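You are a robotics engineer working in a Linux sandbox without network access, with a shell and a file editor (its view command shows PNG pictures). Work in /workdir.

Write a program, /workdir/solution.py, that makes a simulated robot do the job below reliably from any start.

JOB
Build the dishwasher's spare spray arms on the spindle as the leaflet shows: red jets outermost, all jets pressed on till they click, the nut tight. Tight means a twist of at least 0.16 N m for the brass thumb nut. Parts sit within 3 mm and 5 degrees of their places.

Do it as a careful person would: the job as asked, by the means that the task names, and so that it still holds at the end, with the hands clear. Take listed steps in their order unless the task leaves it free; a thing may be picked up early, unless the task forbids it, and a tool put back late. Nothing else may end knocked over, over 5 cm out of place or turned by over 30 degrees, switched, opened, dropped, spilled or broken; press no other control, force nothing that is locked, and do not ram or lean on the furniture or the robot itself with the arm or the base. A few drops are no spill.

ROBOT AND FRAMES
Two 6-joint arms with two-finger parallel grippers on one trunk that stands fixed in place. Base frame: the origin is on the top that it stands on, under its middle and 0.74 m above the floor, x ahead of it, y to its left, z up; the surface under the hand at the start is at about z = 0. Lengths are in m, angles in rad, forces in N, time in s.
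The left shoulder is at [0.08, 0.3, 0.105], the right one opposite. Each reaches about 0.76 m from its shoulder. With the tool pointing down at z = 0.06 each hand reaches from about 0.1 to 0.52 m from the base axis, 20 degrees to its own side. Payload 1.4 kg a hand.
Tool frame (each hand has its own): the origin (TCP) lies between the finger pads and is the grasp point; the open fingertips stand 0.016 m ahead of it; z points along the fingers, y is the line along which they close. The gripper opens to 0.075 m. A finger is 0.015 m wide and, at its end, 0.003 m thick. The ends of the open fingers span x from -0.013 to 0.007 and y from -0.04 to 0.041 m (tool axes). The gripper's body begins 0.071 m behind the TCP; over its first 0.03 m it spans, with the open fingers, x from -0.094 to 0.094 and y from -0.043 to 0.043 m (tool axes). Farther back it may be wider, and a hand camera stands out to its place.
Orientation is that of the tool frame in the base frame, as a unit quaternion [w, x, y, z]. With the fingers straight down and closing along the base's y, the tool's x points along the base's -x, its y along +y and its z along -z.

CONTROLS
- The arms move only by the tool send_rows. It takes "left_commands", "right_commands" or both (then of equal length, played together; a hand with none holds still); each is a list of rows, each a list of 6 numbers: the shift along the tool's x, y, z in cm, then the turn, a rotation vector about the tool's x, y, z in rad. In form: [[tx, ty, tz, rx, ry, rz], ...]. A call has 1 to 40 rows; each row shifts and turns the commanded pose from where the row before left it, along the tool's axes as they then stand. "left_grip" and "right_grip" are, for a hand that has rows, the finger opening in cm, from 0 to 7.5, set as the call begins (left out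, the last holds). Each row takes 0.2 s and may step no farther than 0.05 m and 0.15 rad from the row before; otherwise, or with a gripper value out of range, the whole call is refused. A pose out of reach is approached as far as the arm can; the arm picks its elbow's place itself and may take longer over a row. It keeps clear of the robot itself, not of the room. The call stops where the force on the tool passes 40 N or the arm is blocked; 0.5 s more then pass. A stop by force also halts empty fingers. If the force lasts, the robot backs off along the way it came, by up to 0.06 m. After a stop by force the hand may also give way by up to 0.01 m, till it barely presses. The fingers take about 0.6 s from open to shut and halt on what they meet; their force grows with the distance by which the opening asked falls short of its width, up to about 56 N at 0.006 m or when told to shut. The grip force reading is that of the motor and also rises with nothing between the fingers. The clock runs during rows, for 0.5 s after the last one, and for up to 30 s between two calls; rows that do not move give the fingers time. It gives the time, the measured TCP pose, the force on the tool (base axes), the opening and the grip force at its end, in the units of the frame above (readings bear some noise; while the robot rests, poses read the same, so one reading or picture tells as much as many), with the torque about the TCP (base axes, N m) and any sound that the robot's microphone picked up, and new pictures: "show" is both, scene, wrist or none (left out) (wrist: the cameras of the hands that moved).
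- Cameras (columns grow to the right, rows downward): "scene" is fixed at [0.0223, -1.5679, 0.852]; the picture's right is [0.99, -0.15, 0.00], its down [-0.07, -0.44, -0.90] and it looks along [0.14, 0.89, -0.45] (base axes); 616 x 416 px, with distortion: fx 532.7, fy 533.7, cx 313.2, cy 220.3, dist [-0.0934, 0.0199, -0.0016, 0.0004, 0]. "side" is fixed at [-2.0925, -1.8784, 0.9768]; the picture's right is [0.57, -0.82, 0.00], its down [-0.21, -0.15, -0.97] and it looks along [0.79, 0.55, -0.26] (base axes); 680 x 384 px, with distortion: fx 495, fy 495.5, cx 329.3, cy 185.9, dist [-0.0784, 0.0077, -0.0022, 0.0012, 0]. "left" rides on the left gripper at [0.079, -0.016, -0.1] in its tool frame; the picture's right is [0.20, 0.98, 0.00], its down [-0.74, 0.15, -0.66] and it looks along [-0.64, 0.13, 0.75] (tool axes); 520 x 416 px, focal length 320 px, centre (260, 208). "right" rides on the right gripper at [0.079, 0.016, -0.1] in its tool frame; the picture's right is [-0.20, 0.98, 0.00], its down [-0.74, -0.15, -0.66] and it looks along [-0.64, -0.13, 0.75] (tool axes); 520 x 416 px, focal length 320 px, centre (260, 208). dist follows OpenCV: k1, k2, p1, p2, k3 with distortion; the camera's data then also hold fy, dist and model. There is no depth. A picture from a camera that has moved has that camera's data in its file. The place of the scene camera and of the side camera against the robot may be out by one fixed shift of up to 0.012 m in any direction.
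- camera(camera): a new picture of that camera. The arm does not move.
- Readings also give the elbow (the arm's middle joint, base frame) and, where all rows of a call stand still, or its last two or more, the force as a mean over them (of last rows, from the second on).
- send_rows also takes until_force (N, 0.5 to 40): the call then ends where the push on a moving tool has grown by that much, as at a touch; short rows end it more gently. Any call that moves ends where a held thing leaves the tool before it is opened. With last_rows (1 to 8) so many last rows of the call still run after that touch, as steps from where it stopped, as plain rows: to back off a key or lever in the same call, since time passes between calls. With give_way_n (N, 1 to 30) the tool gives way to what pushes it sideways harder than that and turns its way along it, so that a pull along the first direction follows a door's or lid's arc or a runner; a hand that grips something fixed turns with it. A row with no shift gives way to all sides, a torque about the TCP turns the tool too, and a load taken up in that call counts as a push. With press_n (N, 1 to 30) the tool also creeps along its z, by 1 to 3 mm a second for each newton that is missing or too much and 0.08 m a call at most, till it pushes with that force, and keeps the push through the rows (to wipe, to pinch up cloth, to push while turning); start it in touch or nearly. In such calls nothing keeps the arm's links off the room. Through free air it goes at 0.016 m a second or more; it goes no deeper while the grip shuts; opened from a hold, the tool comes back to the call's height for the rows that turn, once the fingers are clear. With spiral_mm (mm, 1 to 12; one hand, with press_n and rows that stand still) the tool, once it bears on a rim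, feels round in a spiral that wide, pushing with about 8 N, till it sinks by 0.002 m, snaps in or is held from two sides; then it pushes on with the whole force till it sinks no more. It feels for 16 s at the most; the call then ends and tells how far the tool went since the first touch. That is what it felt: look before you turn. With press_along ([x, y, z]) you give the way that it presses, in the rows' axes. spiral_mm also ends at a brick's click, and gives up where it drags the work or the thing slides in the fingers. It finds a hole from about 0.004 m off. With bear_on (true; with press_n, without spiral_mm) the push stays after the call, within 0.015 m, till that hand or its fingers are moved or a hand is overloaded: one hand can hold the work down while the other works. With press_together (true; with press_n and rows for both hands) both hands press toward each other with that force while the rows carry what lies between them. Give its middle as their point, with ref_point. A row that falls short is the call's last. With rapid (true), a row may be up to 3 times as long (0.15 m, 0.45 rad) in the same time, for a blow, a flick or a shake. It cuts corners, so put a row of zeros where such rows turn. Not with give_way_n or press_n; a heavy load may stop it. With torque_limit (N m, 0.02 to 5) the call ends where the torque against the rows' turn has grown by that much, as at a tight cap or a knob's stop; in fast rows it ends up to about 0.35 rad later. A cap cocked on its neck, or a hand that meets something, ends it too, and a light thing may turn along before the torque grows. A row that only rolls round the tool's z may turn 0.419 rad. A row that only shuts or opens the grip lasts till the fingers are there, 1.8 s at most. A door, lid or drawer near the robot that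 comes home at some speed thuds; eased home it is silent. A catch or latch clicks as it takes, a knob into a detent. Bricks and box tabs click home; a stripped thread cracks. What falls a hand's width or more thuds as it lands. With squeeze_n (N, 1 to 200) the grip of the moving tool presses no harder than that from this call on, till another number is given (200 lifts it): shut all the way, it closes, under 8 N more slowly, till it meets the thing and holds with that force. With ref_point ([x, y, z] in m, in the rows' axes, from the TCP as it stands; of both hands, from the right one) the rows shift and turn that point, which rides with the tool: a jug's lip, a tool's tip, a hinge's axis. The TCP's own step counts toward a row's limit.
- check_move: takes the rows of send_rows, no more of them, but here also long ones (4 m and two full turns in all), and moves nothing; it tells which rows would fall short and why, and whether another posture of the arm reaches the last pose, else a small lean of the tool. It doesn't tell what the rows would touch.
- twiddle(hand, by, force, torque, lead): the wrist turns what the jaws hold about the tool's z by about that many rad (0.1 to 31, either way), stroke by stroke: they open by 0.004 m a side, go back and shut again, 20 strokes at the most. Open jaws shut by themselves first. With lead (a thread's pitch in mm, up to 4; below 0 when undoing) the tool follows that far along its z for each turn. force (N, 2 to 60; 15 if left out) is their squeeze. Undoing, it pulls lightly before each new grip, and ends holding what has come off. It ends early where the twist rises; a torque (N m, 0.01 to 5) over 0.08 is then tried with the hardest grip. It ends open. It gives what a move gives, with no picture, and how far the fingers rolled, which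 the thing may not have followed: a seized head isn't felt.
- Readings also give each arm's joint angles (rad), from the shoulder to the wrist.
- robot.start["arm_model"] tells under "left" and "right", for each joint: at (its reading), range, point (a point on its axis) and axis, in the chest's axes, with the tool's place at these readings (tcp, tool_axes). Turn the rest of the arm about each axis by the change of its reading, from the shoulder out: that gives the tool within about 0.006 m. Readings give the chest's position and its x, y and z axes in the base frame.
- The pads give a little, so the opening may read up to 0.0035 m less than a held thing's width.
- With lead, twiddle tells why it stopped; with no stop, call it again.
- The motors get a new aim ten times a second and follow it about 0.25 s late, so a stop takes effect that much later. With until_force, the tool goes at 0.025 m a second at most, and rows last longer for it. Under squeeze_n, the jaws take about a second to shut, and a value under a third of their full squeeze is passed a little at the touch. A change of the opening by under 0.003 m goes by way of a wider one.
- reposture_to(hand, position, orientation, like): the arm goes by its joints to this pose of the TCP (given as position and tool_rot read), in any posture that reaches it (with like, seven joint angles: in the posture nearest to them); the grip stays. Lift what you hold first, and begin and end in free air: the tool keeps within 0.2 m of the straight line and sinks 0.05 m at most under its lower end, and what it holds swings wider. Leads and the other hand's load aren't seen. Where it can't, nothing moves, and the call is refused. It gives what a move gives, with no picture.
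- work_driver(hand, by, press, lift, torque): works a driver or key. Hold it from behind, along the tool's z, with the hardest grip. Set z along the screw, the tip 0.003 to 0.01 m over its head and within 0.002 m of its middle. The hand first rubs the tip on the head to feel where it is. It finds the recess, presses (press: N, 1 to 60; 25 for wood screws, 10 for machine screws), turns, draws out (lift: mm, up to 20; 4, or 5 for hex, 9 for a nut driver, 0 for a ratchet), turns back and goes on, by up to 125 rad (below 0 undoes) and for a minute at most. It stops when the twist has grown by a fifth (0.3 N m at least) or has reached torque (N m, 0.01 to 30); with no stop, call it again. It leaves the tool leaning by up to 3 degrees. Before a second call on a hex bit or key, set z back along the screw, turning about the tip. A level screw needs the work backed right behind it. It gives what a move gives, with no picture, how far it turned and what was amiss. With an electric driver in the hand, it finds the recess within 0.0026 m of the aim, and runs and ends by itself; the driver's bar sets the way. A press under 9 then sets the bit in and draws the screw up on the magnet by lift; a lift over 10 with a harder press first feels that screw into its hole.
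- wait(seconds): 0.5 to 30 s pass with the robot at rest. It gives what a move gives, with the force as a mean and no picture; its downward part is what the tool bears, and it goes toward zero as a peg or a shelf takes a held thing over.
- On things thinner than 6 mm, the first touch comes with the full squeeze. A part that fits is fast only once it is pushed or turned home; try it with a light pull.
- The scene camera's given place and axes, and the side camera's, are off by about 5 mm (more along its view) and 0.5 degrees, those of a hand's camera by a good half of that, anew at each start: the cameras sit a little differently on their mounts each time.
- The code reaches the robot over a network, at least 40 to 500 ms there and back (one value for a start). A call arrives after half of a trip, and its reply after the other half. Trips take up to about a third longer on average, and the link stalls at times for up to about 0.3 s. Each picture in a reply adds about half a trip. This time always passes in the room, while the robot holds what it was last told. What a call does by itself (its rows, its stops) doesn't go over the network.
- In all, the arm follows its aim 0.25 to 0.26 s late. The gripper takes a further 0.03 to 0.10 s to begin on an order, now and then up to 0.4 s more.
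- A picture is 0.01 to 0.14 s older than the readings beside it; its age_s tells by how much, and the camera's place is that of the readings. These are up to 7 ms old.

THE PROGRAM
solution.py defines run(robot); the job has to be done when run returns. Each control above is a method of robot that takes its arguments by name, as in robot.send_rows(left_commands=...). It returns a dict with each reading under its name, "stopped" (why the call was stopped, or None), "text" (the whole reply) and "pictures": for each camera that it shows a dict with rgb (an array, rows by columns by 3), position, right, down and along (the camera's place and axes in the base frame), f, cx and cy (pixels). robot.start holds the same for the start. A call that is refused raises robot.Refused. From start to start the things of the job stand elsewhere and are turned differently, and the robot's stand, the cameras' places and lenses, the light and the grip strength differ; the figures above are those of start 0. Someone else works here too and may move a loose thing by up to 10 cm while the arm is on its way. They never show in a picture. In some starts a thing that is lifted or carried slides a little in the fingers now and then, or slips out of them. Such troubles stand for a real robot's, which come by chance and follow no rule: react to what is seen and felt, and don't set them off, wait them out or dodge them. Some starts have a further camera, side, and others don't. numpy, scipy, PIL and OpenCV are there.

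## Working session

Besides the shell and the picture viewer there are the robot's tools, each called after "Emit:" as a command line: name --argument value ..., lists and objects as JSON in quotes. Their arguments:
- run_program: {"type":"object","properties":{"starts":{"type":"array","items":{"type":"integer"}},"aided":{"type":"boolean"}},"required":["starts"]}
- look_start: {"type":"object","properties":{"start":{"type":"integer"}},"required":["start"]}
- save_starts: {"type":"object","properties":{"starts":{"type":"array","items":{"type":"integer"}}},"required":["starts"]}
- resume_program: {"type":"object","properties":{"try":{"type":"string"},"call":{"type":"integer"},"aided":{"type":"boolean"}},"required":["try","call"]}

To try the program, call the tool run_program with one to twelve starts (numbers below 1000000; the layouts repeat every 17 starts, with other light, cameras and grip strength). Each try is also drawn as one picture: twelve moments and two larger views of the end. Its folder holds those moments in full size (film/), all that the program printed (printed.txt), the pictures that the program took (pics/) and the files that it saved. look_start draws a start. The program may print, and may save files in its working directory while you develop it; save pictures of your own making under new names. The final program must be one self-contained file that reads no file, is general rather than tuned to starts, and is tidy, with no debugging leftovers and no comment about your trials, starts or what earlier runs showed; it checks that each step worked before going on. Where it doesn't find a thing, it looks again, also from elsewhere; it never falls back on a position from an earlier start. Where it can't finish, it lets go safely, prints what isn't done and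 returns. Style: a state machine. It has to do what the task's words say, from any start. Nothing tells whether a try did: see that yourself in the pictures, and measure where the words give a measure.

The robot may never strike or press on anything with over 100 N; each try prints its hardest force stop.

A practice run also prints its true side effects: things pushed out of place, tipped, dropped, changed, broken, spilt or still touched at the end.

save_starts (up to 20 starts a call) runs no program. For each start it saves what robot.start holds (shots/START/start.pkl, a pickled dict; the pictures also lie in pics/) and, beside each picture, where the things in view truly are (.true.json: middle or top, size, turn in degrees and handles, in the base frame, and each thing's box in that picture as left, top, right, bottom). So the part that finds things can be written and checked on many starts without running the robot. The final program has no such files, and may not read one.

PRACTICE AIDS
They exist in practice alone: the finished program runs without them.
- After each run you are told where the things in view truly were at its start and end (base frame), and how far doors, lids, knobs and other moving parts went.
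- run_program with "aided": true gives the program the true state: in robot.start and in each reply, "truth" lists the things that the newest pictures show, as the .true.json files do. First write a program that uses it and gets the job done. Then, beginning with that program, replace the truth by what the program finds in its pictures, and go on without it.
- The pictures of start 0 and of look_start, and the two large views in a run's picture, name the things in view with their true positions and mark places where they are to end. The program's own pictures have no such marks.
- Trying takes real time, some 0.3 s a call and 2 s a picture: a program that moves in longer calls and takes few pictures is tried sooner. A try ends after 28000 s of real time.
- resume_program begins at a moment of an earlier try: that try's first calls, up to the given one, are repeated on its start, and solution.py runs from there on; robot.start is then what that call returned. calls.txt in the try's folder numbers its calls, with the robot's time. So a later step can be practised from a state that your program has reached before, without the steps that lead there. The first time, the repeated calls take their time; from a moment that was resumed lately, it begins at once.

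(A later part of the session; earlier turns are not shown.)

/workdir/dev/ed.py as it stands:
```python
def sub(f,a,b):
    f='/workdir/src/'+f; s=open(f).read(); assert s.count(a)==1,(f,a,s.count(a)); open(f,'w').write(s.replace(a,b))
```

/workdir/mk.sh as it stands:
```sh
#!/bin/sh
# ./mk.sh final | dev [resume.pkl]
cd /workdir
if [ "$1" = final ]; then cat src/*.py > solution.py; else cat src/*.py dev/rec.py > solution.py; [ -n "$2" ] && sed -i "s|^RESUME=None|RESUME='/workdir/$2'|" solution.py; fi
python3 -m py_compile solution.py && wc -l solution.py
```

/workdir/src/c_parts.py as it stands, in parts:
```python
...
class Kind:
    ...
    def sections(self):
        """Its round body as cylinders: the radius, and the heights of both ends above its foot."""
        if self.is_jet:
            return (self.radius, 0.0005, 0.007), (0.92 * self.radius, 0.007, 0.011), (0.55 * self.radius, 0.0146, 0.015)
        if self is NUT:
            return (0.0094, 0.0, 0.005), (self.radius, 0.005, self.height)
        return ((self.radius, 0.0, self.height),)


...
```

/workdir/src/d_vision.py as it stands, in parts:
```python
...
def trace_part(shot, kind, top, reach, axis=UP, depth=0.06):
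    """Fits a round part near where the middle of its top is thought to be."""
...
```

```bash
cd /workdir; head -n 310 src/g_job.py
```

```text
# ---------------------------------------------------------------------------- the job

# Joint postures that together show the bench in reach of a hand; the last is out of the other's way.
SURVEY = np.array([
    [0.0, -0.4, 2.0, 1.1, 1.2, -1.3], [0.8, 0.0, 1.7, 1.4, 1.9, -1.6], [0.7, -0.1, 1.8, 1.35, 1.6, 0.0],
    [0.7, -0.6, 2.1, 1.1, 1.9, 1.2], [0.9, 0.4, 1.0, 1.4, 1.9, 0.9], [0.4, 0.4, 1.2, 1.3, 1.4, 1.3],
    [0.4, 0.2, 1.4, 1.4, 1.3, 1.7], [0.7, 0.2, 1.4, 1.3, 1.2, 1.8], [0.6, -0.1, 1.6, 1.4, 1.3, 1.9],
    [0.3, -0.3, 1.9, 1.4, 1.2, 1.5], [-0.2, 0.0, 1.7, 1.3, 1.1, 1.4], [-0.5, 0.4, 1.1, 1.2, 1.2, 1.8],
    [-0.6, 0.2, 1.1, 1.4, 1.2, 1.9], [-0.7, 0.1, 1.4, 1.4, 1.2, 1.8], [-1.1, -0.3, 1.9, 1.4, 1.1, 1.7],
    [-1.0, -0.2, 1.7, 1.4, 1.2, 1.3], [-1.3, -0.4, 2.0, 1.4, 1.3, 1.8], [-1.4, -0.1, 1.8, 1.4, 1.3, 1.0],
    [-0.9, -0.2, 1.8, 1.4, 1.57, 0.0]])
PARK = SURVEY[-1]
JOINT_STEP = 0.14
AWKWARD = 2.5            # a carry that costs more is better made by way of a free spot
# Where a jet is sent till it clicks: height over its seat and shift along the bar. The soft arm makes
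# about 0.5 N of each millimetre. The sweeps find a nipple that was missed; the last steps lift it off again.
PRESSING = np.array([(-2, 0), (-6, 0), (-10, 0), (-14, 0), (3, 0), (3, 5), (3, -5), (2, 0), (-6, 0), (-14, 0),
                     (2, 0), (2, 8), (2, -8), (2, 0), (-8, 0), (-16, 0), (-22, 0),
                     (-8, 0), (0, 0), (4, 0), (8, 0), (12, 0)]) * 1e-3
# How far aside a part is set down, try by try, till its hole finds the spindle; x is the hand's heading.
PECKS = np.vstack([np.zeros(3), 0.003 * level(np.radians([90, 270, 30, 210, 330, 150]))])


class Stuck(Exception):
    """The job can't go on."""


class Job:
    """The state machine. Each state is a method that returns the next one."""

    def __init__(self, robot):
        self.robot = robot
        self.hands = [Hand(robot, side) for side in ("right", "left")]
        self.bench = Bench(self.hands)
        self.hand = self.hands[0]        # the one at work
        self.window = {}                 # for each hand, a picture masked by its open fingers only
        self.plan = None
        self.hold = None                 # of the part in the hand
        self.blocked = None              # a thing that no hand can get at
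        self.cleared = set()             # things that need no moving aside
        self.doubted = []                # places where a hand came and did not see its part
        self.wanted = None               # weights over the bench of where to search
        self.turning = None
        self.nut_seat = None             # where the hand has to take the nut's foot
        self.lead = np.zeros(3)          # how far the hand is sent beyond it
        self.tight = False
        self.tries = Counter()

    def run(self):
        state = self.survey
        while state is not None:
            try:
                state = state()
            except (Halted, self.robot.Refused) as reason:
                print("stopped:", reason)
                state = self.recover if state != self.give_up else None
            except Stuck as reason:
                print("can't go on:", reason)
                state = self.give_up if state != self.give_up else None
        undone = [kind.name for kind in PARTS if self.bench.missing(kind)] + ["tightening the nut"] * (not self.tight)
        print("not done: " + ", ".join(undone) if undone else "done")

    @property
    def step(self):
        return len(self.bench.stack) + len(self.bench.jets)

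    @property
    def nut(self):
        """Where the nut's foot is, on the thread."""
        return self.nut_seat + self.bench.proud * UP

    def count(self, what, most):
        """Counts a try at something, within the present step of the leaflet."""
        key = what, self.step
        self.tries[key] += 1
        if self.tries[key] > most:
            raise Stuck(f"too many tries at {what}")
        return self.tries[key]

    # -- moving and looking

    def use(self, hand):
        """Makes this the hand at work, with the other one out of its way."""
        if hand is not self.hand:
            self.park()
            self.hand = hand

    def park(self):
        if np.abs(self.hand.aim - PARK).max() > 0.01:
            self.travel(joints=PARK, opening=OPEN)

    def travel(self, pose=None, joints=None, opening=None):
        """Takes the hand up, across, and down to a pose (or to a posture in the open)."""
        hand, obstacles = self.hand, Obstacles(self.bench, self.hand)
        up = column(Body(hand, hand.opening, self.hold), obstacles, *hand.planned(hand.aim), hand.aim)
        body = Body(hand, hand.opening if opening is None else opening, self.hold)
        ends = up[-1], joints if pose is None else column(body, obstacles, *pose)[-1]
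        corners = route(body, obstacles, *ends) or route(body, obstacles, *ends, rolls=(-1.6, -0.8, 0.0, 0.8, 1.6))
        if corners is None:
            raise Halted("no clear way")
        if len(up) > 1:
            hand.glide(up[1:])
        hand.sag = hand.sag / 2
        legs = [polyline([a, b], JOINT_STEP) for a, b in zip(corners, corners[1:]) if a is not b]
        path = np.vstack([np.vstack([leg, leg[-1]]) for leg in legs])
        hand.follow(path, rest=1, opening=opening)
        hand.anchor()
        if pose is not None and np.linalg.norm(hand.settle(*pose, 0.004, 0.003, tries=2, spacing=0.01)) > 0.012:
            hand.abandon_move()
            hand.anchor()
            raise Halted("the arm strays from its way")

    def held_corners(self):
        position, axes = self.hand.now()
        return None if self.hold is None else position + self.hold.corners() @ axes.T

    def look(self, expected=None):
        shot = self.hand.shot()
        self.bench.observe(shot, self.held_corners(), expected)
        self.bench.adjust(2)
        return shot.locate()

    def look_at(self, points, weights):
        """Takes a picture from where it shows the most of these points."""
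        view = plan_view(self.bench, self.window, points, weights, self.count("looking", 60))
        if view is None:
            raise Stuck("no place to look from")
        self.use(view[0])
        self.travel(joints=view[1], opening=OPEN)
        return self.look()

    def rise(self, opening):
        """Lets go, and goes straight up as far as is needed and possible."""
        hand = self.hand
        hand.grip(opening)
        self.hold = None
        hand.glide(column(Body(hand, opening), Obstacles(self.bench, hand), *hand.planned(hand.aim), hand.aim), 6)

    def measure_hold(self, shot, loose):
        """Corrects the hold by where a picture shows the part. Gives the shift, or None if it doesn't sit as it should."""
        hold, kind = self.hold, self.hold.kind
        position, axes = self.hand.pose(shot.prepare().joints)
        upward, pivot = axes @ hold.axes[:, 2], position + axes @ GRASP_POINT
        top = position + axes @ hold.foot + kind.height * upward
        fitted, quality = trace_part(shot, kind, top, 0.006, upward, 0.03)
        swings = [] if kind.is_jet else [rotation(angle * axes[:, 1]) for angle in (-0.3, 0.3)]
        swung = [trace_part(shot, kind, pivot + turn @ (top - pivot), 0.006, turn @ upward, 0.03)[1] for turn in swings]
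        if quality < 0.52 or max(swung, default=0) > quality + 0.03:
            return None
        shift = shot.shift_onto(shot.project(fitted), top, loose)
        hold.foot = hold.foot + shift @ axes
        hold.foot[1] = np.clip(hold.foot[1], -0.0008, 0.0008)
        if kind.is_arm:
            yaw = hold.yaw(axes)
            found, score = bar_yaw(shot, kind, top + shift, yaw + np.radians(np.arange(-20, 20, 0.4)))
            if score > 0.4:
                hold.axes = hold.axes @ rotation((found - yaw) * UP)
        return shift

    def sight_goal(self, shot):
        """Where the held part's foot has to go, as this hand sees it from close by."""
        bench, goal = self.bench, self.plan.goal
        if goal.nipple:
            (arm, distance), top = goal.nipple, bench.nipple(*goal.nipple)
            pixel, swing = find_nipple(shot, arm, top), 15 * distance * level(bench.yaws[arm] + np.pi / 2)
            return top - NIPPLE * UP + (0 if pixel is None else shot.shift_onto(pixel, top, swing))
        foot, last = bench.axis(self.hold.kind.seat), bench.spindle.sightings[-1]
        if last.joints is not shot.joints:
            return foot
        return foot + shot.shift_onto(last.bearing * shot.focal + shot.centre, bench.spindle.top + last.lift * UP)

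    def holding(self):
        """Whether the fingers are as far apart as the planned hold has them."""
        return -0.004 < self.hand.opening - self.plan.hold.width < 0.002

    def held_foot(self):
        position, axes = self.hand.now()
        return position + axes @ self.hold.foot

    def over_goal(self, height, offset=0.0):
        """The tool's pose that has the held part's foot this far above its goal."""
        return self.hold.tool_pose(self.plan.goal.foot + height * UP + offset, self.plan.place_yaw)

    def hand_relative(self, offsets):
        """Offsets along and across the hand's heading, in base axes."""
        return offsets @ rotation(heading_of(self.hand.now()[1]) * UP).T

    # -- states: finding out

    def survey(self):
        self.count("the survey", 3)
        for hand in self.hands:
            if np.abs(hand.aim - hand.chain.home).max() < 0.05:
                lifts = hand.now()[0] + np.array([[0, 0, 0.02], [0, 0, 0.04], [-0.01, 0, 0.06]])
                hand.follow(hand.solve(lifts, tool_axes(0.0, np.array([0.05, 0.2, 0.35])), hand.joints)[0])
                hand.anchor()
        self.hands[1].follow(polyline([self.hands[1].aim, PARK], JOINT_STEP))
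        shots = []
        for hand in self.hands:
            for posture in SURVEY:
                hand.follow(polyline([hand.aim, posture], JOINT_STEP), rest=2)
                shots.append(hand.shot())
            self.window[hand] = copy(shots[-1]).prepare()
            self.window[hand].clear = cv2.erode(self.window[hand].clear, np.ones((41, 41)), borderValue=0)
        return self.choose if self.bench.survey(shots) else self.survey

    def search(self):
        """Looks where a part is most likely to be, and wherever no picture has shown the bench yet."""
        points = self.bench.axis(0) + BENCH_GRID
        if self.wanted is None:
            self.wanted = self.bench.unseen + 0.02
            if self.doubted:
                self.wanted += 4 * np.exp(-(np.linalg.norm((points - self.doubted[-1])[:, :2], axis=1) / 0.1) ** 2)
            self.wanted *= (np.min([np.linalg.norm(points - h.chain.shoulder, axis=1) for h in self.hands], 0) < 0.66) & \
                (points[:, 0] > 0.03)
        shot = self.look_at(points, self.wanted)
        self.wanted *= np.where(shot.shows(points), 0.15, 1)
        self.wanted *= np.where(replace(self.window[self.hand], place=shot.place, axes=shot.axes).shows(points), 0.6, 1)
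        return self.choose

    def choose(self):
        """Decides what comes next."""
        bench = self.bench
        kind = next((kind for kind in PARTS if bench.missing(kind)), None)
        if kind is None:
            return self.inspect if self.tight else self.reach_nut
        fallen = [thing for thing in bench.loose() if thing.kind.fallen is kind]
        if not bench.loose(kind) and not fallen:
            return self.search
        if kind is WIDE and any(len(bench.loose(k)) < bench.missing(k) for k in PARTS) and self.tries["stocktaking"] < 8:
            self.tries["stocktaking"] += 1
            return self.search
        self.wanted = None
        self.count("the " + kind.name, 40)
        if not bench.loose(kind):
            self.blocked, self.plan = fallen[0], plan_upending(bench, fallen[0])
            return self.unblock if self.plan is None else self.fetch
        if kind is WIDE and self.plan_clearing():
            return self.fetch
        tolerance = 0.035 if kind in (BUSH, NUT) else 0.15
        astray = [arm for arm in bench.yaws if abs(bench.astray(arm)) > tolerance and self.tries[arm, kind] < 4]
        later = bench.foreseen(kind) if astray else bench
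        self.plan = plan_fitting(later, bench.loose(kind)[:bench.missing(kind)], goals_for(later, kind))
        leaning = bench.leans(self.plan.thing)
        if self.plan.cost > AWKWARD or leaning:
            relay = plan_relay(bench, self.plan.thing, self.plan.goal.nipple)
            if relay is not None and (relay.cost < self.plan.cost or leaning):
                self.plan = relay
                return self.fetch
        if self.plan.cost == np.inf:
            self.blocked = self.plan.thing
            return self.unblock
        if astray:
            self.tries[astray[0], kind] += 1
            self.turning = astray[0], bench.astray(astray[0])
            return self.turn_arm
        return self.fetch

    def unblock(self):
        """No hand can get at a part: looks at it closely, then turns the arms away or moves a neighbour aside."""
        bench, thing = self.bench, self.blocked
        if self.count(f"getting at the {thing.kind.name}", 10) % 3 != 1:
            yaws = plan_unblocking(bench, thing)
            if yaws is not None:
                self.turning = max(((arm, yaws[arm] - bench.yaws[arm]) for arm in yaws), key=lambda turn: abs(turn[1]))
                return self.turn_arm
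            for other in sorted(bench.loose(), key=thing.gap):
                if other is not thing and thing.gap(other) < 0.06:
                    self.plan = plan_upending(bench, other) if other.kind.fallen else plan_relay(bench, other)
                    if self.plan is not None:
                        return self.fetch
        self.look_at(circle(thing.top, 0.03, count=8)[0], np.ones(8))
        return self.choose

    def plan_clearing(self):
        """Plans to move aside a part that the arms would hinder once they are on. False if there is none."""
        for kind in PARTS[PARTS.index(WIDE) + 1:]:
            later = self.bench.foreseen(kind)
            things = [thing for thing in self.bench.loose(kind)[:kind.count] if thing not in self.cleared]
            plans = carries(later, things, goals_for(later, kind)) if things else {}
            for thing in things:
                cost = min(plan.cost for plan in plans.values() if plan.thing is thing)
                self.plan = plan_relay(self.bench, thing) if cost > AWKWARD else None
                if self.plan is not None and self.plan.cost < cost + 1:
                    return True
                self.cleared.add(thing)
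        return False

    # -- states: carrying

    def fetch(self):
        """Goes above the part, and makes sure that it still lies there."""
        plan, thing = self.plan, self.plan.thing
        self.use(plan.hand)
        top, yaw = thing.top.copy(), thing.yaw
        self.travel(plan.hold.tool_pose(thing.foot + HOVER * UP, plan.pick_yaw), opening=plan.opening)
        shot = self.look(thing)
        if thing.misses == np.inf:
            print(f"the {thing.kind.name} doesn't lie as it seemed to")
            return self.choose
        if not thing.seen_in(shot.joints) and all(np.linalg.norm(top - place) > 0.01 for place in self.doubted):
            print(f"the {thing.kind.name} isn't where it was")
            self.doubted.append(top)
            self.bench.strike_off(thing)
            return self.choose
        joints = self.hand.solve(*plan.hold.tool_pose(thing.foot, plan.pick_yaw))[0]
        clear = Obstacles(self.bench, self.hand, thing).clearance(*Body(self.hand, plan.opening).at(joints))
        turned = abs(wrap(thing.yaw - yaw, np.pi)) > 0.1 if thing.kind.is_arm else abs(wrap(thing.yaw - yaw)) > 0.3
```

```bash
cd /workdir; tail -n +311 src/g_job.py
```

```text
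        if np.linalg.norm(thing.top - top) > 0.005 or turned or clear < 0.001:
            return self.choose
        return self.grasp

    def grasp(self):
        hand, plan, thing = self.hand, self.plan, self.plan.thing
        position, axes = plan.hold.tool_pose(thing.foot, plan.pick_yaw)
        hand.settle(position + (thing.kind.height - thing.kind.grip + 0.002) * UP, axes, 0.002, 0.003, tries=2)
        arrived = hand.settle(position, axes, 0.0012, 0.0012, tries=4)[2] < 0.004
        position, axes = hand.now()
        if arrived:
            hand.grip(0)
        self.bench.strike_off(thing)
        if not self.holding():
            print(f"the fingers didn't get the {thing.kind.name}")
            self.doubted.append(thing.top)
            self.rise(plan.opening)
            self.look()
            return self.choose
        if plan.release is not None:
            self.hold = plan.release
            return self.upend
        self.hold = replace(plan.hold, foot=(thing.foot - position) @ axes * [1, 0, 1], lean=0.0,
                            axes=axes.T @ rotation(plan.pick_yaw * UP) @ rotation([plan.hold.lean, 0, 0]))
        plan.hold = replace(plan.hold, lean=0.0)
        self.measure_hold(hand.shot(), 0.8 * UP)
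        return self.carry

    def carry(self):
        """Brings the part above its goal, and looks at both."""
        self.count("carrying", 30)
        plan, kind = self.plan, self.hold.kind
        if plan.goal.nipple:
            plan.goal.foot = self.bench.nipple(*plan.goal.nipple) - NIPPLE * UP
        cost, plan.place_yaw = place_options(self.bench, self.hand, [self.hold], plan.goal)[0]
        if cost == np.inf:
            return self.find_spot
        planned = plan.goal.foot
        self.travel(self.over_goal(plan.goal.hover))
        shot = self.look()
        if not self.holding():
            return self.recover
        shift = self.measure_hold(shot, 2 * UP)
        if plan.goal.aside:
            return self.put_down
        if shift is None:
            print(f"the {kind.name} has shifted in the fingers")
            return self.find_spot
        plan.goal.foot = self.sight_goal(shot)
        if np.linalg.norm(plan.goal.foot - planned) > 0.01:
            return self.carry
        return self.press if kind.is_jet else self.start_nut if kind is NUT else self.thread

    def upend(self):
        """Brings a fallen part above a free spot, and tilts it on the way."""
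        self.count("carrying", 30)
        self.travel(self.over_goal(self.plan.goal.hover))
        return self.put_down

    def find_spot(self):
        """The part can't be fitted as it is held, so it is to be put down."""
        for spot in free_spots(self.bench, self.hold.kind):
            if place_options(self.bench, self.hand, [self.hold], spot)[0][0] < np.inf:
                self.plan.goal = spot
                return self.carry
        raise Stuck("no free spot on the mat")

    def put_down(self):
        kind, foot = self.hold.kind, self.plan.goal.foot
        self.hand.settle(*self.over_goal(0.0), 0.003, 0.0012, tries=2, spacing=0.004)
        self.rise(2 * kind.radius + ROOMY)
        self.look()
        if all(np.linalg.norm(thing.foot - foot) > 0.02 for thing in self.bench.loose()):
            self.doubted.append(foot)
        return self.choose

    # -- states: fitting

    def thread(self):
        """Lowers a part over the spindle's tip and shoulder to its seat."""
        hand, kind, bench = self.hand, self.hold.kind, self.bench
        heights = np.array([SPINDLE_TIP + 0.004, SHOULDER + 0.004, SHOULDER - 0.009, kind.seat + 0.003]) - kind.seat
        offset = 0.0
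        hand.settle(*self.over_goal(heights[0]), 0.001, 0.003)
        for above, below in zip(heights, heights[1:]):
            sag = hand.sag
            for attempt, offset in enumerate(offset + self.hand_relative(PECKS)):
                if attempt:
                    hand.sag = sag
                    hand.settle(*self.over_goal(above, offset), 0.001, 0.003, tries=2)
                if hand.settle(*self.over_goal(below, offset), 0.002, 0.003, tries=2)[2] < 0.004:
                    break
            else:
                print(f"the {kind.name} doesn't slide down")
                hand.sag = sag
                return self.back_off("threading")
        if not self.holding():
            return self.recover
        bench.stack.append(kind)
        if kind.is_arm:
            bench.yaws[kind] = self.plan.place_yaw
        self.rise(2 * kind.radius + ROOMY)
        return self.check_stack

    def back_off(self, what):
        """Lifts a part that didn't go on, for another try; each second time, it is put down and gripped anew."""
        self.hand.glide(self.hand.line(*self.over_goal(self.plan.goal.hover), 0.005))
        return self.carry if self.count(what, 11) % 2 else self.find_spot

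    def check_stack(self):
        """Makes sure by a picture that the last part sits on the spindle."""
        bench, shot = self.bench, self.look()
        top = bench.axis(bench.stack_sections()[-1][2])
        for _ in range(3):
            if bench.spindle.seen_in(shot.joints):
                return self.choose
            shot = self.look_at(circle(top, 0.02, count=8)[0] + 0.01 * UP, np.ones(8))
        if not bench.spindle.seen_in(shot.joints):
            print(f"the {bench.stack[-1].name} isn't on the spindle")
            bench.yaws.pop(bench.stack.pop(), None)
            self.tight = False
            self.doubted.append(top)
        return self.choose

    def press(self):
        """Presses a jet onto its nipple till it clicks."""
        hand, kind, goal = self.hand, self.hold.kind, self.plan.goal
        along = np.sign(goal.nipple[1]) * level(self.bench.yaws[goal.nipple[0]])
        # The arm tips outward under the push, and slanted fingers let the jet sit back a little.
        goal.foot = goal.foot + 0.0007 * along + self.hand_relative([0.0007, 0, 0])
        hand.heard.clear()
        hand.settle(*self.over_goal(NIPPLE + 0.003), 0.001, 0.002)
        for height, shift in PRESSING:
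            if not hand.hears("snap"):
                hand.glide(hand.line(*self.over_goal(height, shift * along), 0.002), calming=3)
        if not hand.hears("snap"):
            print(f"the {kind.name} didn't click")
            return self.back_off("pressing")
        self.bench.jets[goal.nipple] = kind
        position, axes = hand.now()
        hand.glide(hand.line(position - max((self.held_foot() - goal.foot)[2], 0) * UP, axes, 0.005))
        self.rise(2 * kind.radius + ROOMY)
        self.look()
        return self.choose

    def turn_arm(self):
        """Turns an arm on the spindle, with a finger on each side of its bar."""
        bench, (arm, angle) = self.bench, self.turning
        self.count("turning the arms", 20)
        for angle in np.clip(angle, -0.8, 0.8) * np.array([1, 0.5, 0.25]):
            if (found := plan_turn(bench, arm, angle)) is not None:
                break
        else:
            print(f"no hand can turn the {arm.name} just now")
            return self.choose
        (hand, hold), target, foot = found, bench.yaws[arm] + angle, bench.axis(arm.seat)
        self.use(hand)
        planned, width = bench.yaws[arm], 2 * arm.half_width
        self.travel(hold.tool_pose(foot + 0.03 * UP, planned), opening=width + ROOMY)
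        self.look()
        if abs(bench.yaws[arm] - planned) > 0.06:
            return self.choose
        hand.settle(*hold.tool_pose(foot, bench.yaws[arm]), 0.002, 0.002, tries=2)
        arc = np.linspace(bench.yaws[arm], target, int(abs(angle) / 0.04) + 3)
        hand.glide(hand.solve(*hold.tool_pose(foot, np.r_[[arc[0]] * 3, arc]), hand.aim)[0], opening=width + 0.002)
        hand.settle(*hold.tool_pose(foot, target), 0.001, 0.003, tries=2)
        bench.yaws[arm] = target
        self.rise(width + ROOMY)
        self.look()
        return self.choose

    def nut_arc(self, hold, foot, turn):
        """Joint waypoints that take the hand round the nut, to this far clockwise from a stroke's beginning."""
        done = wrap(self.plan.place_yaw - hold.yaw(self.hand.planned(self.hand.aim)[1]))
        turns = np.linspace(done, turn, int(abs(turn - done) / 0.12) + 2)[1:]
        return self.hand.solve(*hold.tool_pose(foot, self.plan.place_yaw - turns))[0]

    def start_nut(self):
        """Presses the nut lightly on the spindle's tip and turns it, till a light pull shows that the thread has it."""
        hand, goal, on_tip = self.hand, self.plan.goal, SPINDLE_TIP - NUT.seat
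        for offset in self.hand_relative(PECKS + [0.001, 0, 0]):      # slanted fingers let it sit back a little
            hand.settle(*self.over_goal(on_tip + 0.004, offset), 0.0008, 0.002)
            hand.glide(hand.line(*self.over_goal(on_tip - 0.009, offset), 0.002), calming=3)
            hand.follow(self.nut_arc(self.hold, goal.foot + offset + (on_tip - 0.013) * UP, YAWS[STROKE]), rest=1)
            (position, axes), foot = hand.now(), self.held_foot()
            hand.glide(hand.line(position + 0.012 * UP, axes, 0.004), calming=3)
            if not self.holding():
                return self.recover
            if (self.held_foot() - foot)[2] < 0.005:
                break
            hand.follow(self.nut_arc(self.hold, goal.foot + (on_tip + 0.009) * UP, 0.0))
        else:
            print("the thread didn't take the nut")
            return self.back_off("starting the nut")
        self.nut_seat = goal.foot + (foot - goal.foot + offset) * [0.5, 0.5, 0]
        self.bench.stack.append(NUT)
        self.bench.proud = NUT_CATCHES - NUT.seat
        self.hold = None
        hand.glide(hand.line(position, axes, 0.005))
        return self.screw

    def reach_nut(self):
        """Brings the open fingers round the nut on its thread again."""
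        plan = self.plan
        self.use(plan.hand)
        self.travel(plan.hold.tool_pose(self.nut + 0.02 * UP, plan.place_yaw), opening=2 * NUT.radius + ROOMY)
        self.hand.settle(*plan.hold.tool_pose(self.nut, plan.place_yaw))
        return self.tighten

    def regrip_nut(self):
        """Opens, goes back to a stroke's beginning, and learns how far the hand trails on that way."""
        hand, hold = self.hand, self.plan.hold
        hand.follow(np.vstack([[hand.aim] * 3, self.nut_arc(hold, self.nut + self.lead, 0.0)]), rest=1,
                    opening=2 * NUT.radius + ROOMY)
        position, axes = hand.now()
        miss = position + axes @ hold.foot - self.nut
        self.lead = np.clip(self.lead - 0.4 * miss, -0.005, 0.005)
        if np.abs(miss).max() > 0.003:
            sag = hand.sag
            hand.settle(*hold.tool_pose(self.nut, self.plan.place_yaw), 0.0025, 0.002)
            hand.sag = sag
        return miss

    def screw(self):
        """Runs the nut down by one stroke, with a grip that slips when it bears."""
        hand = self.hand
        self.count("screwing the nut down", 45)
        self.bench.proud = max(0.0, self.bench.proud - NUT_PITCH * YAWS[STROKE] / (2 * np.pi))
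        self.regrip_nut()
        stroke = self.nut_arc(self.plan.hold, self.nut + min(self.lead[2], 0) * UP, YAWS[STROKE])
        hand.follow(np.vstack([[hand.aim] * 5, stroke]), rest=1, opening=0, squeeze_n=35)
        if not self.holding():
            raise Halted("the fingers lost the nut")
        return self.tighten if hand.twist > 0.24 else self.screw

    def tighten(self):
        """Turns the nut on with the full grip, a little at a time, till the twist is well over what is asked."""
        self.regrip_nut()
        self.hand.grip(0)
        for turn in np.arange(0.055, 1.1, 0.055):
            self.hand.follow(self.nut_arc(self.plan.hold, self.nut, turn), rest=2)
            if self.hand.twist > 0.45:
                self.tight, self.bench.proud = True, 0.0
                self.rise(2 * NUT.radius + ROOMY)
                return self.check_stack
        return self.screw

    # -- states: ending

    def inspect(self):
        """A last look at how the arms stand."""
        bench = self.bench
        for arm in reversed(bench.yaws):
            while arm not in bench.arms_seen:
                swings = [0.0] if self.count(f"seeing the {arm.name}", 16) % 2 else [0.0, 0.8, 1.6, 2.4]
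                points = [bench.nipple(arm, d, bench.yaws[arm] + swing) for d in arm.nipples for swing in swings]
                self.look_at(points + 0.012 * UP, np.ones(len(points)))
            if abs(bench.astray(arm)) > 0.02 and self.tries[arm, None] < 4:
                self.tries[arm, None] += 1
                self.turning = arm, bench.astray(arm)
                return self.turn_arm
        self.park()
        return None

    def recover(self):
        """After a stop or a slip: finds out what the hand holds, and goes on from there."""
        self.count("recovering", 10)
        if self.bench.spindle is None:
            return self.survey
        self.hand.sag = np.zeros(6)
        if self.hold is not None and self.holding():
            return self.upend if self.hold.kind.fallen else self.carry
        if self.hold is not None:
            print(f"the {self.hold.kind.name} has slipped from the fingers")
            self.doubted.append(self.held_foot())
        self.rise(min(OPEN, max(self.hand.opening + SNUG, 0.045 if NUT in self.bench.stack else 0.03)))
        if NUT in self.bench.stack:
            return self.check_stack
        self.look()
        return self.choose

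    def give_up(self):
        """Puts down what the hand holds, on a free spot or else where it is, and takes the hand clear."""
        self.tries.clear()
        if self.hold is not None:
            with suppress(Halted, Stuck):
                self.find_spot()
                self.carry()
        if self.hold is not None:
            self.plan.goal = Goal(self.held_foot() * [1, 1, 0] + MAT * UP, HOVER, aside=True)
            self.plan.place_yaw = self.hold.yaw(self.hand.now()[1])
            self.put_down()
        if self.bench.spindle is not None:
            self.rise(min(OPEN, self.hand.opening + SNUG))
            self.park()
        return None


def run(robot):
    Job(robot).run()
```

```bash
cd /workdir; cat /tmp/t8.py; echo ------; cat /tmp/t9.py; echo -----; cat dev/exp_drop.py; echo ----; cat dev/replay.py
```

```text
import sys; sys.path.insert(0,'dev')
from runs import *
M={'old':lambda R:((R,.0005,.007),(.92*R,.007,.011),(.55*R,.0146,.015)),'two':lambda R:((R,.0005,.007),(.97*R,.007,.0117),(.56*R,.0146,.015)),'three':lambda R:((R,.0003,.007),(R,.007,.012),(.58*R,.0149,.015))}
out={k:[] for k in M}; old=S.Kind.sections
for f in sorted(glob.glob('runs/033_*')):
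    j=job_at(f); txt=open(f+'/log.txt').read(); held={int(m[1]):m[2] for m in re.finditer(r'held #(\d+) shift (.*)',txt)}
    for n,st,s,truth,p in pictures(f,j.hands):
        if n not in held: continue
        P,R=s.hand.pose(s.joints); T=[t for t in truth if t['name'] in KN and KN[t['name']].is_jet and np.linalg.norm(t['centre']-P-R[:,2]*.015)<.009]
        if not T: continue
        k=KN[T[0]['name']]; top=np.array(T[0]['centre'])+.0075*S.UP; s.prepare()
        for name,fn in M.items():
            S.Kind.sections=property(lambda s:fn(s.radius)); fit,q=S.trace_part(s,k,top,.006,S.UP,.03)
            out[name].append((*((s.project(fit)-s.project(top))/s.scale(top)*1e3),q,st=='CARRY'))
        S.Kind.sections=old
for k,v in out.items():
    v=np.array(v); print(k,len(v),'mean',v[:,:3].mean(0),'sd',v[:,:3].std(0),'q pct',np.percentile(v[:,2],[0,2,10,50]),'vs old',(v-np.array(out['old']))[:,:2].mean(0),np.sort(np.abs(v-np.array(out['old']))[:,:2].max(1))[-8:])

O={k:np.array(v) for k,v in out.items()}
for k,v in O.items(): e=np.linalg.norm(v[:,:2]-np.median(v[:,:2],0),axis=1); print(k,np.sort(e)[-10:],'carry',np.sort(e[v[:,3]>0])[-5:],np.sqrt(np.median(e**2)))
------
import sys; sys.path.insert(0,'dev')
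from ev_att import *
M={'old':lambda R:((R,.0005,.007),(.92*R,.007,.011),(.55*R,.0146,.015)),'two':lambda R:((R,.0005,.007),(.97*R,.007,.0117),(.56*R,.0146,.015)),'three':lambda R:((R,.0003,.007),(R,.007,.012),(.58*R,.0149,.015))}
def measure(s,kind,middle,axis,e,l):
    cell=np.hypot(kind.radius,kind.height/2)/13
    ticks=np.arange(-16,17)*cell*s.scale(middle); pixels=s.project(middle)+np.dstack(np.meshgrid(ticks,ticks))
    patch=cv2.GaussianBlur(S.sample(s.rgb,pixels).astype(float),(0,0),.7).reshape(-1,3)
    rays,blur=S.unit(s.ray(pixels)),np.hypot(.7,.8/(s.scale(middle)*cell))
    S.Kind.sections=property(lambda s:M[e](s.radius))
    top,q=S.trace_part(s,kind,middle+kind.height/2*axis,.004,axis,.03); f=top-kind.height/2*axis
    S.Kind.sections=property(lambda s:M[l](s.radius))
    P=cv2.GaussianBlur(S.likeness(kind,axis,f-s.place,rays,cell),(0,0),blur).reshape(len(patch),-1)
    rest=patch-P@np.linalg.lstsq(P,patch,rcond=None)[0]
    return np.log(rest.var(0).sum()/patch.var(0).sum()),q
J=[x for x in R if 'jet' in x[3]]
def one(a):
    i,e,l=a; r,n,what,k,c,ax,d=J[i]; s=shot(d); return [measure(s,K[k],c,x,e,l) for x in S.ATTITUDES]
if __name__=='__main__':
  for e,l in (('two','two'),):
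    F=np.array(Pool(2).map(one,[(i,e,l) for i in range(len(J))],8)); AX=np.array([x[5] for x in J]); up=AX[:,2]>.9; H=np.array([x[2]=='HOVER' for x in J]); good=AX@S.ATTITUDES.T
    for lam in (3,5):
        Q=F[...,0]-lam*F[...,1]; m=Q[:,0]-Q[:,1:].min(1); w=np.where(good>.9,Q,9).min(1)-np.where(good<.8,Q,9).min(1)
        print(e,l,lam,'upright worst',np.sort(m[up])[-5:],'fallen hover least',np.sort(m[~up&H])[:3],'view',np.sort(m[~up&~H])[:4],'wrong dir',np.sort(w[~up])[-5:])
-----

class Exp(Job):
    """drops some parts from a height, once each"""
    def carry(s):
        k=s.hold.kind
        if s.drops[k]>0 and s.tries['drop',s.step,k]==0:
            s.drops[k]-=1; s.tries['drop',s.step,k]=1; h=s.hand; rng=np.random.default_rng(s.robot.n)
            p,R=h.planned(h.aim); z=rng.uniform(.04,.1)
            q,room=h.solve(p+np.linspace(.01,z,8)[:,None]*UP,np.broadcast_to(R,(8,3,3)),h.aim); q=q[room>0.02]
            h.glide(q); h.follow(np.array([h.aim+[0,0,0,0,0,0],h.aim+[0,0,0,.1,.1,.0],h.aim+[0,0,0,.15,.2,.0]]),opening=.06); h.grip(0)
            _print('dropped',k.name,'from %.0f'%(1e3*z)); _log('DROPPED',k.name)
            return s.recover
        return Job.carry(s)
def run(robot):
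    robot=Recorder(robot)
    try:
        j=Exp(robot); j.drops=Counter({RING:1,BLUE:2,RED:1,BUSH:1,YELLOW:2,NUT:1}); j.run(); _print('clock',robot.clock,'cpu %.0f'%_tm.process_time(),'calls',robot.n)
    except Exception: _log(_tb.format_exc()); raise
    finally: robot.dump(); _pk.dump(_LINKS,open('links.pkl','wb')); _pk.dump(_GL,open('glides.pkl','wb'))
----
"""replays the non-carry looks of dev runs through observe(); reports fallen sightings and hover misses"""
import sys; sys.path.insert(0,'dev')
from runs import *
import time
from multiprocessing import Pool
def one(f):
    out=[]; j0=job_at(f); txt=open(f+'/log.txt').read(); looks={int(x) for x in re.findall(r'look #(\d+)',txt)}; t0=time.time(); N=0
    for n,st,s,truth,p in pictures(f,j0.hands):
        if n not in looks: continue
        j=job_at(f,n-1); b=j.bench; s.hand=[h for h in j.hands if h.side==s.hand.side][0]; s.locate(); exp=None; held=None
        P,R=s.hand.pose(s.joints); near=min(b.loose(),key=lambda t:np.linalg.norm((t.top-P)[:2]),default=None)
        if st=='FETCH' and near is not None and np.linalg.norm((near.top-P)[:2])<.02: exp=near
        if st in('CARRY','PRESS','CHECK_STACK','PUT_DOWN'):
            m=re.findall(r'plan (\w+ \w+(?: (?:arm|jet|nut))?) .* at \[(.*?)\]',txt[:txt.index('look #%d '%n)])[-1]; at=np.array(m[1].split(),float)/1e3
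            t=min(b.loose(),key=lambda t:np.linalg.norm(t.top-at),default=None)
            if t is not None and np.linalg.norm(t.top-at)<.01:
                b.strike_off(t)
                if st=='CARRY': held=P+S.part_corners(t.kind,np.array([0,0,.022]),np.diag([-1,1,-1]))@R.T
        b.observe(s,held,exp); N+=1
        F=[t for t in b.things if t.kind.fallen and t.seen_in(s.joints)]
        for t in F: out.append('%s %d %s FALLEN %s %s'%(f,n,st,t.kind.name,t.top*1e3))
        if exp is not None and not exp.seen_in(s.joints): out.append('%s %d expected %s not seen'%(f,n,exp.kind.name))
    return out+['%s %d looks %.0f s'%(f,N,time.time()-t0)]
if __name__=='__main__':
    for o in Pool(2).imap(one,sys.argv[1:]): print('\n'.join(o))
```

```bash
cd /workdir; ./mk.sh dev; sed -e "s/^M={.*/M={'old':lambda R:((R,.0005,.007),(.92*R,.007,.011),(.55*R,.0146,.015)),'two':lambda R:((R,.0005,.007),(.97*R,.007,.0117),(.56*R,.0146,.015)),'two5':lambda R:((R,.0005,.007),(.97*R,.007,.0117),(.56*R,.0146,.015)),'mid':lambda R:((R,.0005,.007),(.95*R,.007,.0114),(.56*R,.0146,.015))}/" -e "s/top,.006,S.UP/top,(.005 if name=='two5' else .006),S.UP/" /tmp/t8.py > /tmp/t8b.py; time python3 /tmp/t8b.py
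```

```text
2380 solution.py
old 317 mean [0.01 0.57 0.8 ] sd [0.82 0.71 0.08] q pct [0.22 0.62 0.72 0.81] vs old [0. 0.] [0. 0. 0. 0. 0. 0. 0. 0.]
two 317 mean [0.01 0.54 0.8 ] sd [0.82 0.79 0.09] q pct [0.22 0.63 0.71 0.82] vs old [ 0.01 -0.03] [1.47 1.61 1.98 2.15 2.33 3.49 3.52 5.7 ]
two5 317 mean [0.01 0.56 0.8 ] sd [0.82 0.71 0.09] q pct [0.22 0.63 0.71 0.82] vs old [ 0.01 -0.01] [1.43 1.47 1.61 1.98 2.15 2.33 3.49 3.52]
mid 317 mean [-0.02  0.56  0.8 ] sd [0.87 0.88 0.09] q pct [0.22 0.63 0.71 0.82] vs old [-0.03 -0.01] [1.43 1.95 2.44 3.28 3.51 4.18 4.79 5.71]
old [2.21 2.34 2.37 2.43 2.49 2.54 2.57 2.6  2.92 2.92] carry [2.37 2.43 2.49 2.54 2.92] 0.871953916447269
two [2.25 2.39 2.43 2.5  2.5  2.57 2.57 2.86 3.08 6.32] carry [2.43 2.5  2.5  2.86 6.32] 0.8699136294380273
two5 [2.22 2.25 2.39 2.43 2.5  2.5  2.57 2.57 2.86 3.08] carry [2.25 2.43 2.5  2.5  2.86] 0.8676034352010731
mid [2.47 2.49 2.51 2.51 2.56 2.85 4.15 4.18 6.34 7.54] carry [2.51 2.85 4.15 4.18 6.34] 0.8593897705767228
real	0m54.152s
user	0m51.109s
sys	0m2.689s
```

```bash
cd /workdir; python3 - <<'E'
import sys; sys.path.insert(0,'dev')
from ed import sub
sub('c_parts.py',"(0.92 * self.radius, 0.007, 0.011), (0.55 * self.radius, 0.0146, 0.015)","(0.97 * self.radius, 0.007, 0.0117), (0.56 * self.radius, 0.0146, 0.015)")
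sub('g_job.py',"fitted, quality = trace_part(shot, kind, top, 0.006, upward, 0.03)","fitted, quality = trace_part(shot, kind, top, 0.005 if kind.is_jet else 0.006, upward, 0.03)")
E
./mk.sh dev; time python3 dev/replay.py runs/033_*
```

```text
2380 solution.py
runs/033_start32 65 looks 24 s
runs/033_start33 401 expected thin rinse arm not seen
runs/033_start33 57 looks 20 s
runs/033_start40 55 looks 20 s
runs/033_start51 185 expected blue wash jet not seen
runs/033_start51 78 looks 28 s
runs/033_start52 76 looks 26 s
runs/033_start53 66 looks 26 s
runs/033_start54 25 looks 11 s
runs/033_start55 426 expected thin rinse arm not seen
runs/033_start55 64 looks 22 s
runs/033_start56 62 looks 22 s
runs/033_start58 178 expected yellow rinse jet not seen
runs/033_start58 71 looks 31 s
runs/033_start59 134 expected red drive jet not seen
runs/033_start59 88 looks 32 s
runs/033_start63 53 looks 23 s
real	2m33.439s
user	4m27.545s
sys	0m14.453s
```

```bash
cd /workdir; cp -r src bak/src_035; ./mk.sh dev && cat dev/exp_drop.py >> solution.py; python3 -m py_compile solution.py
```

```text
2380 solution.py
```

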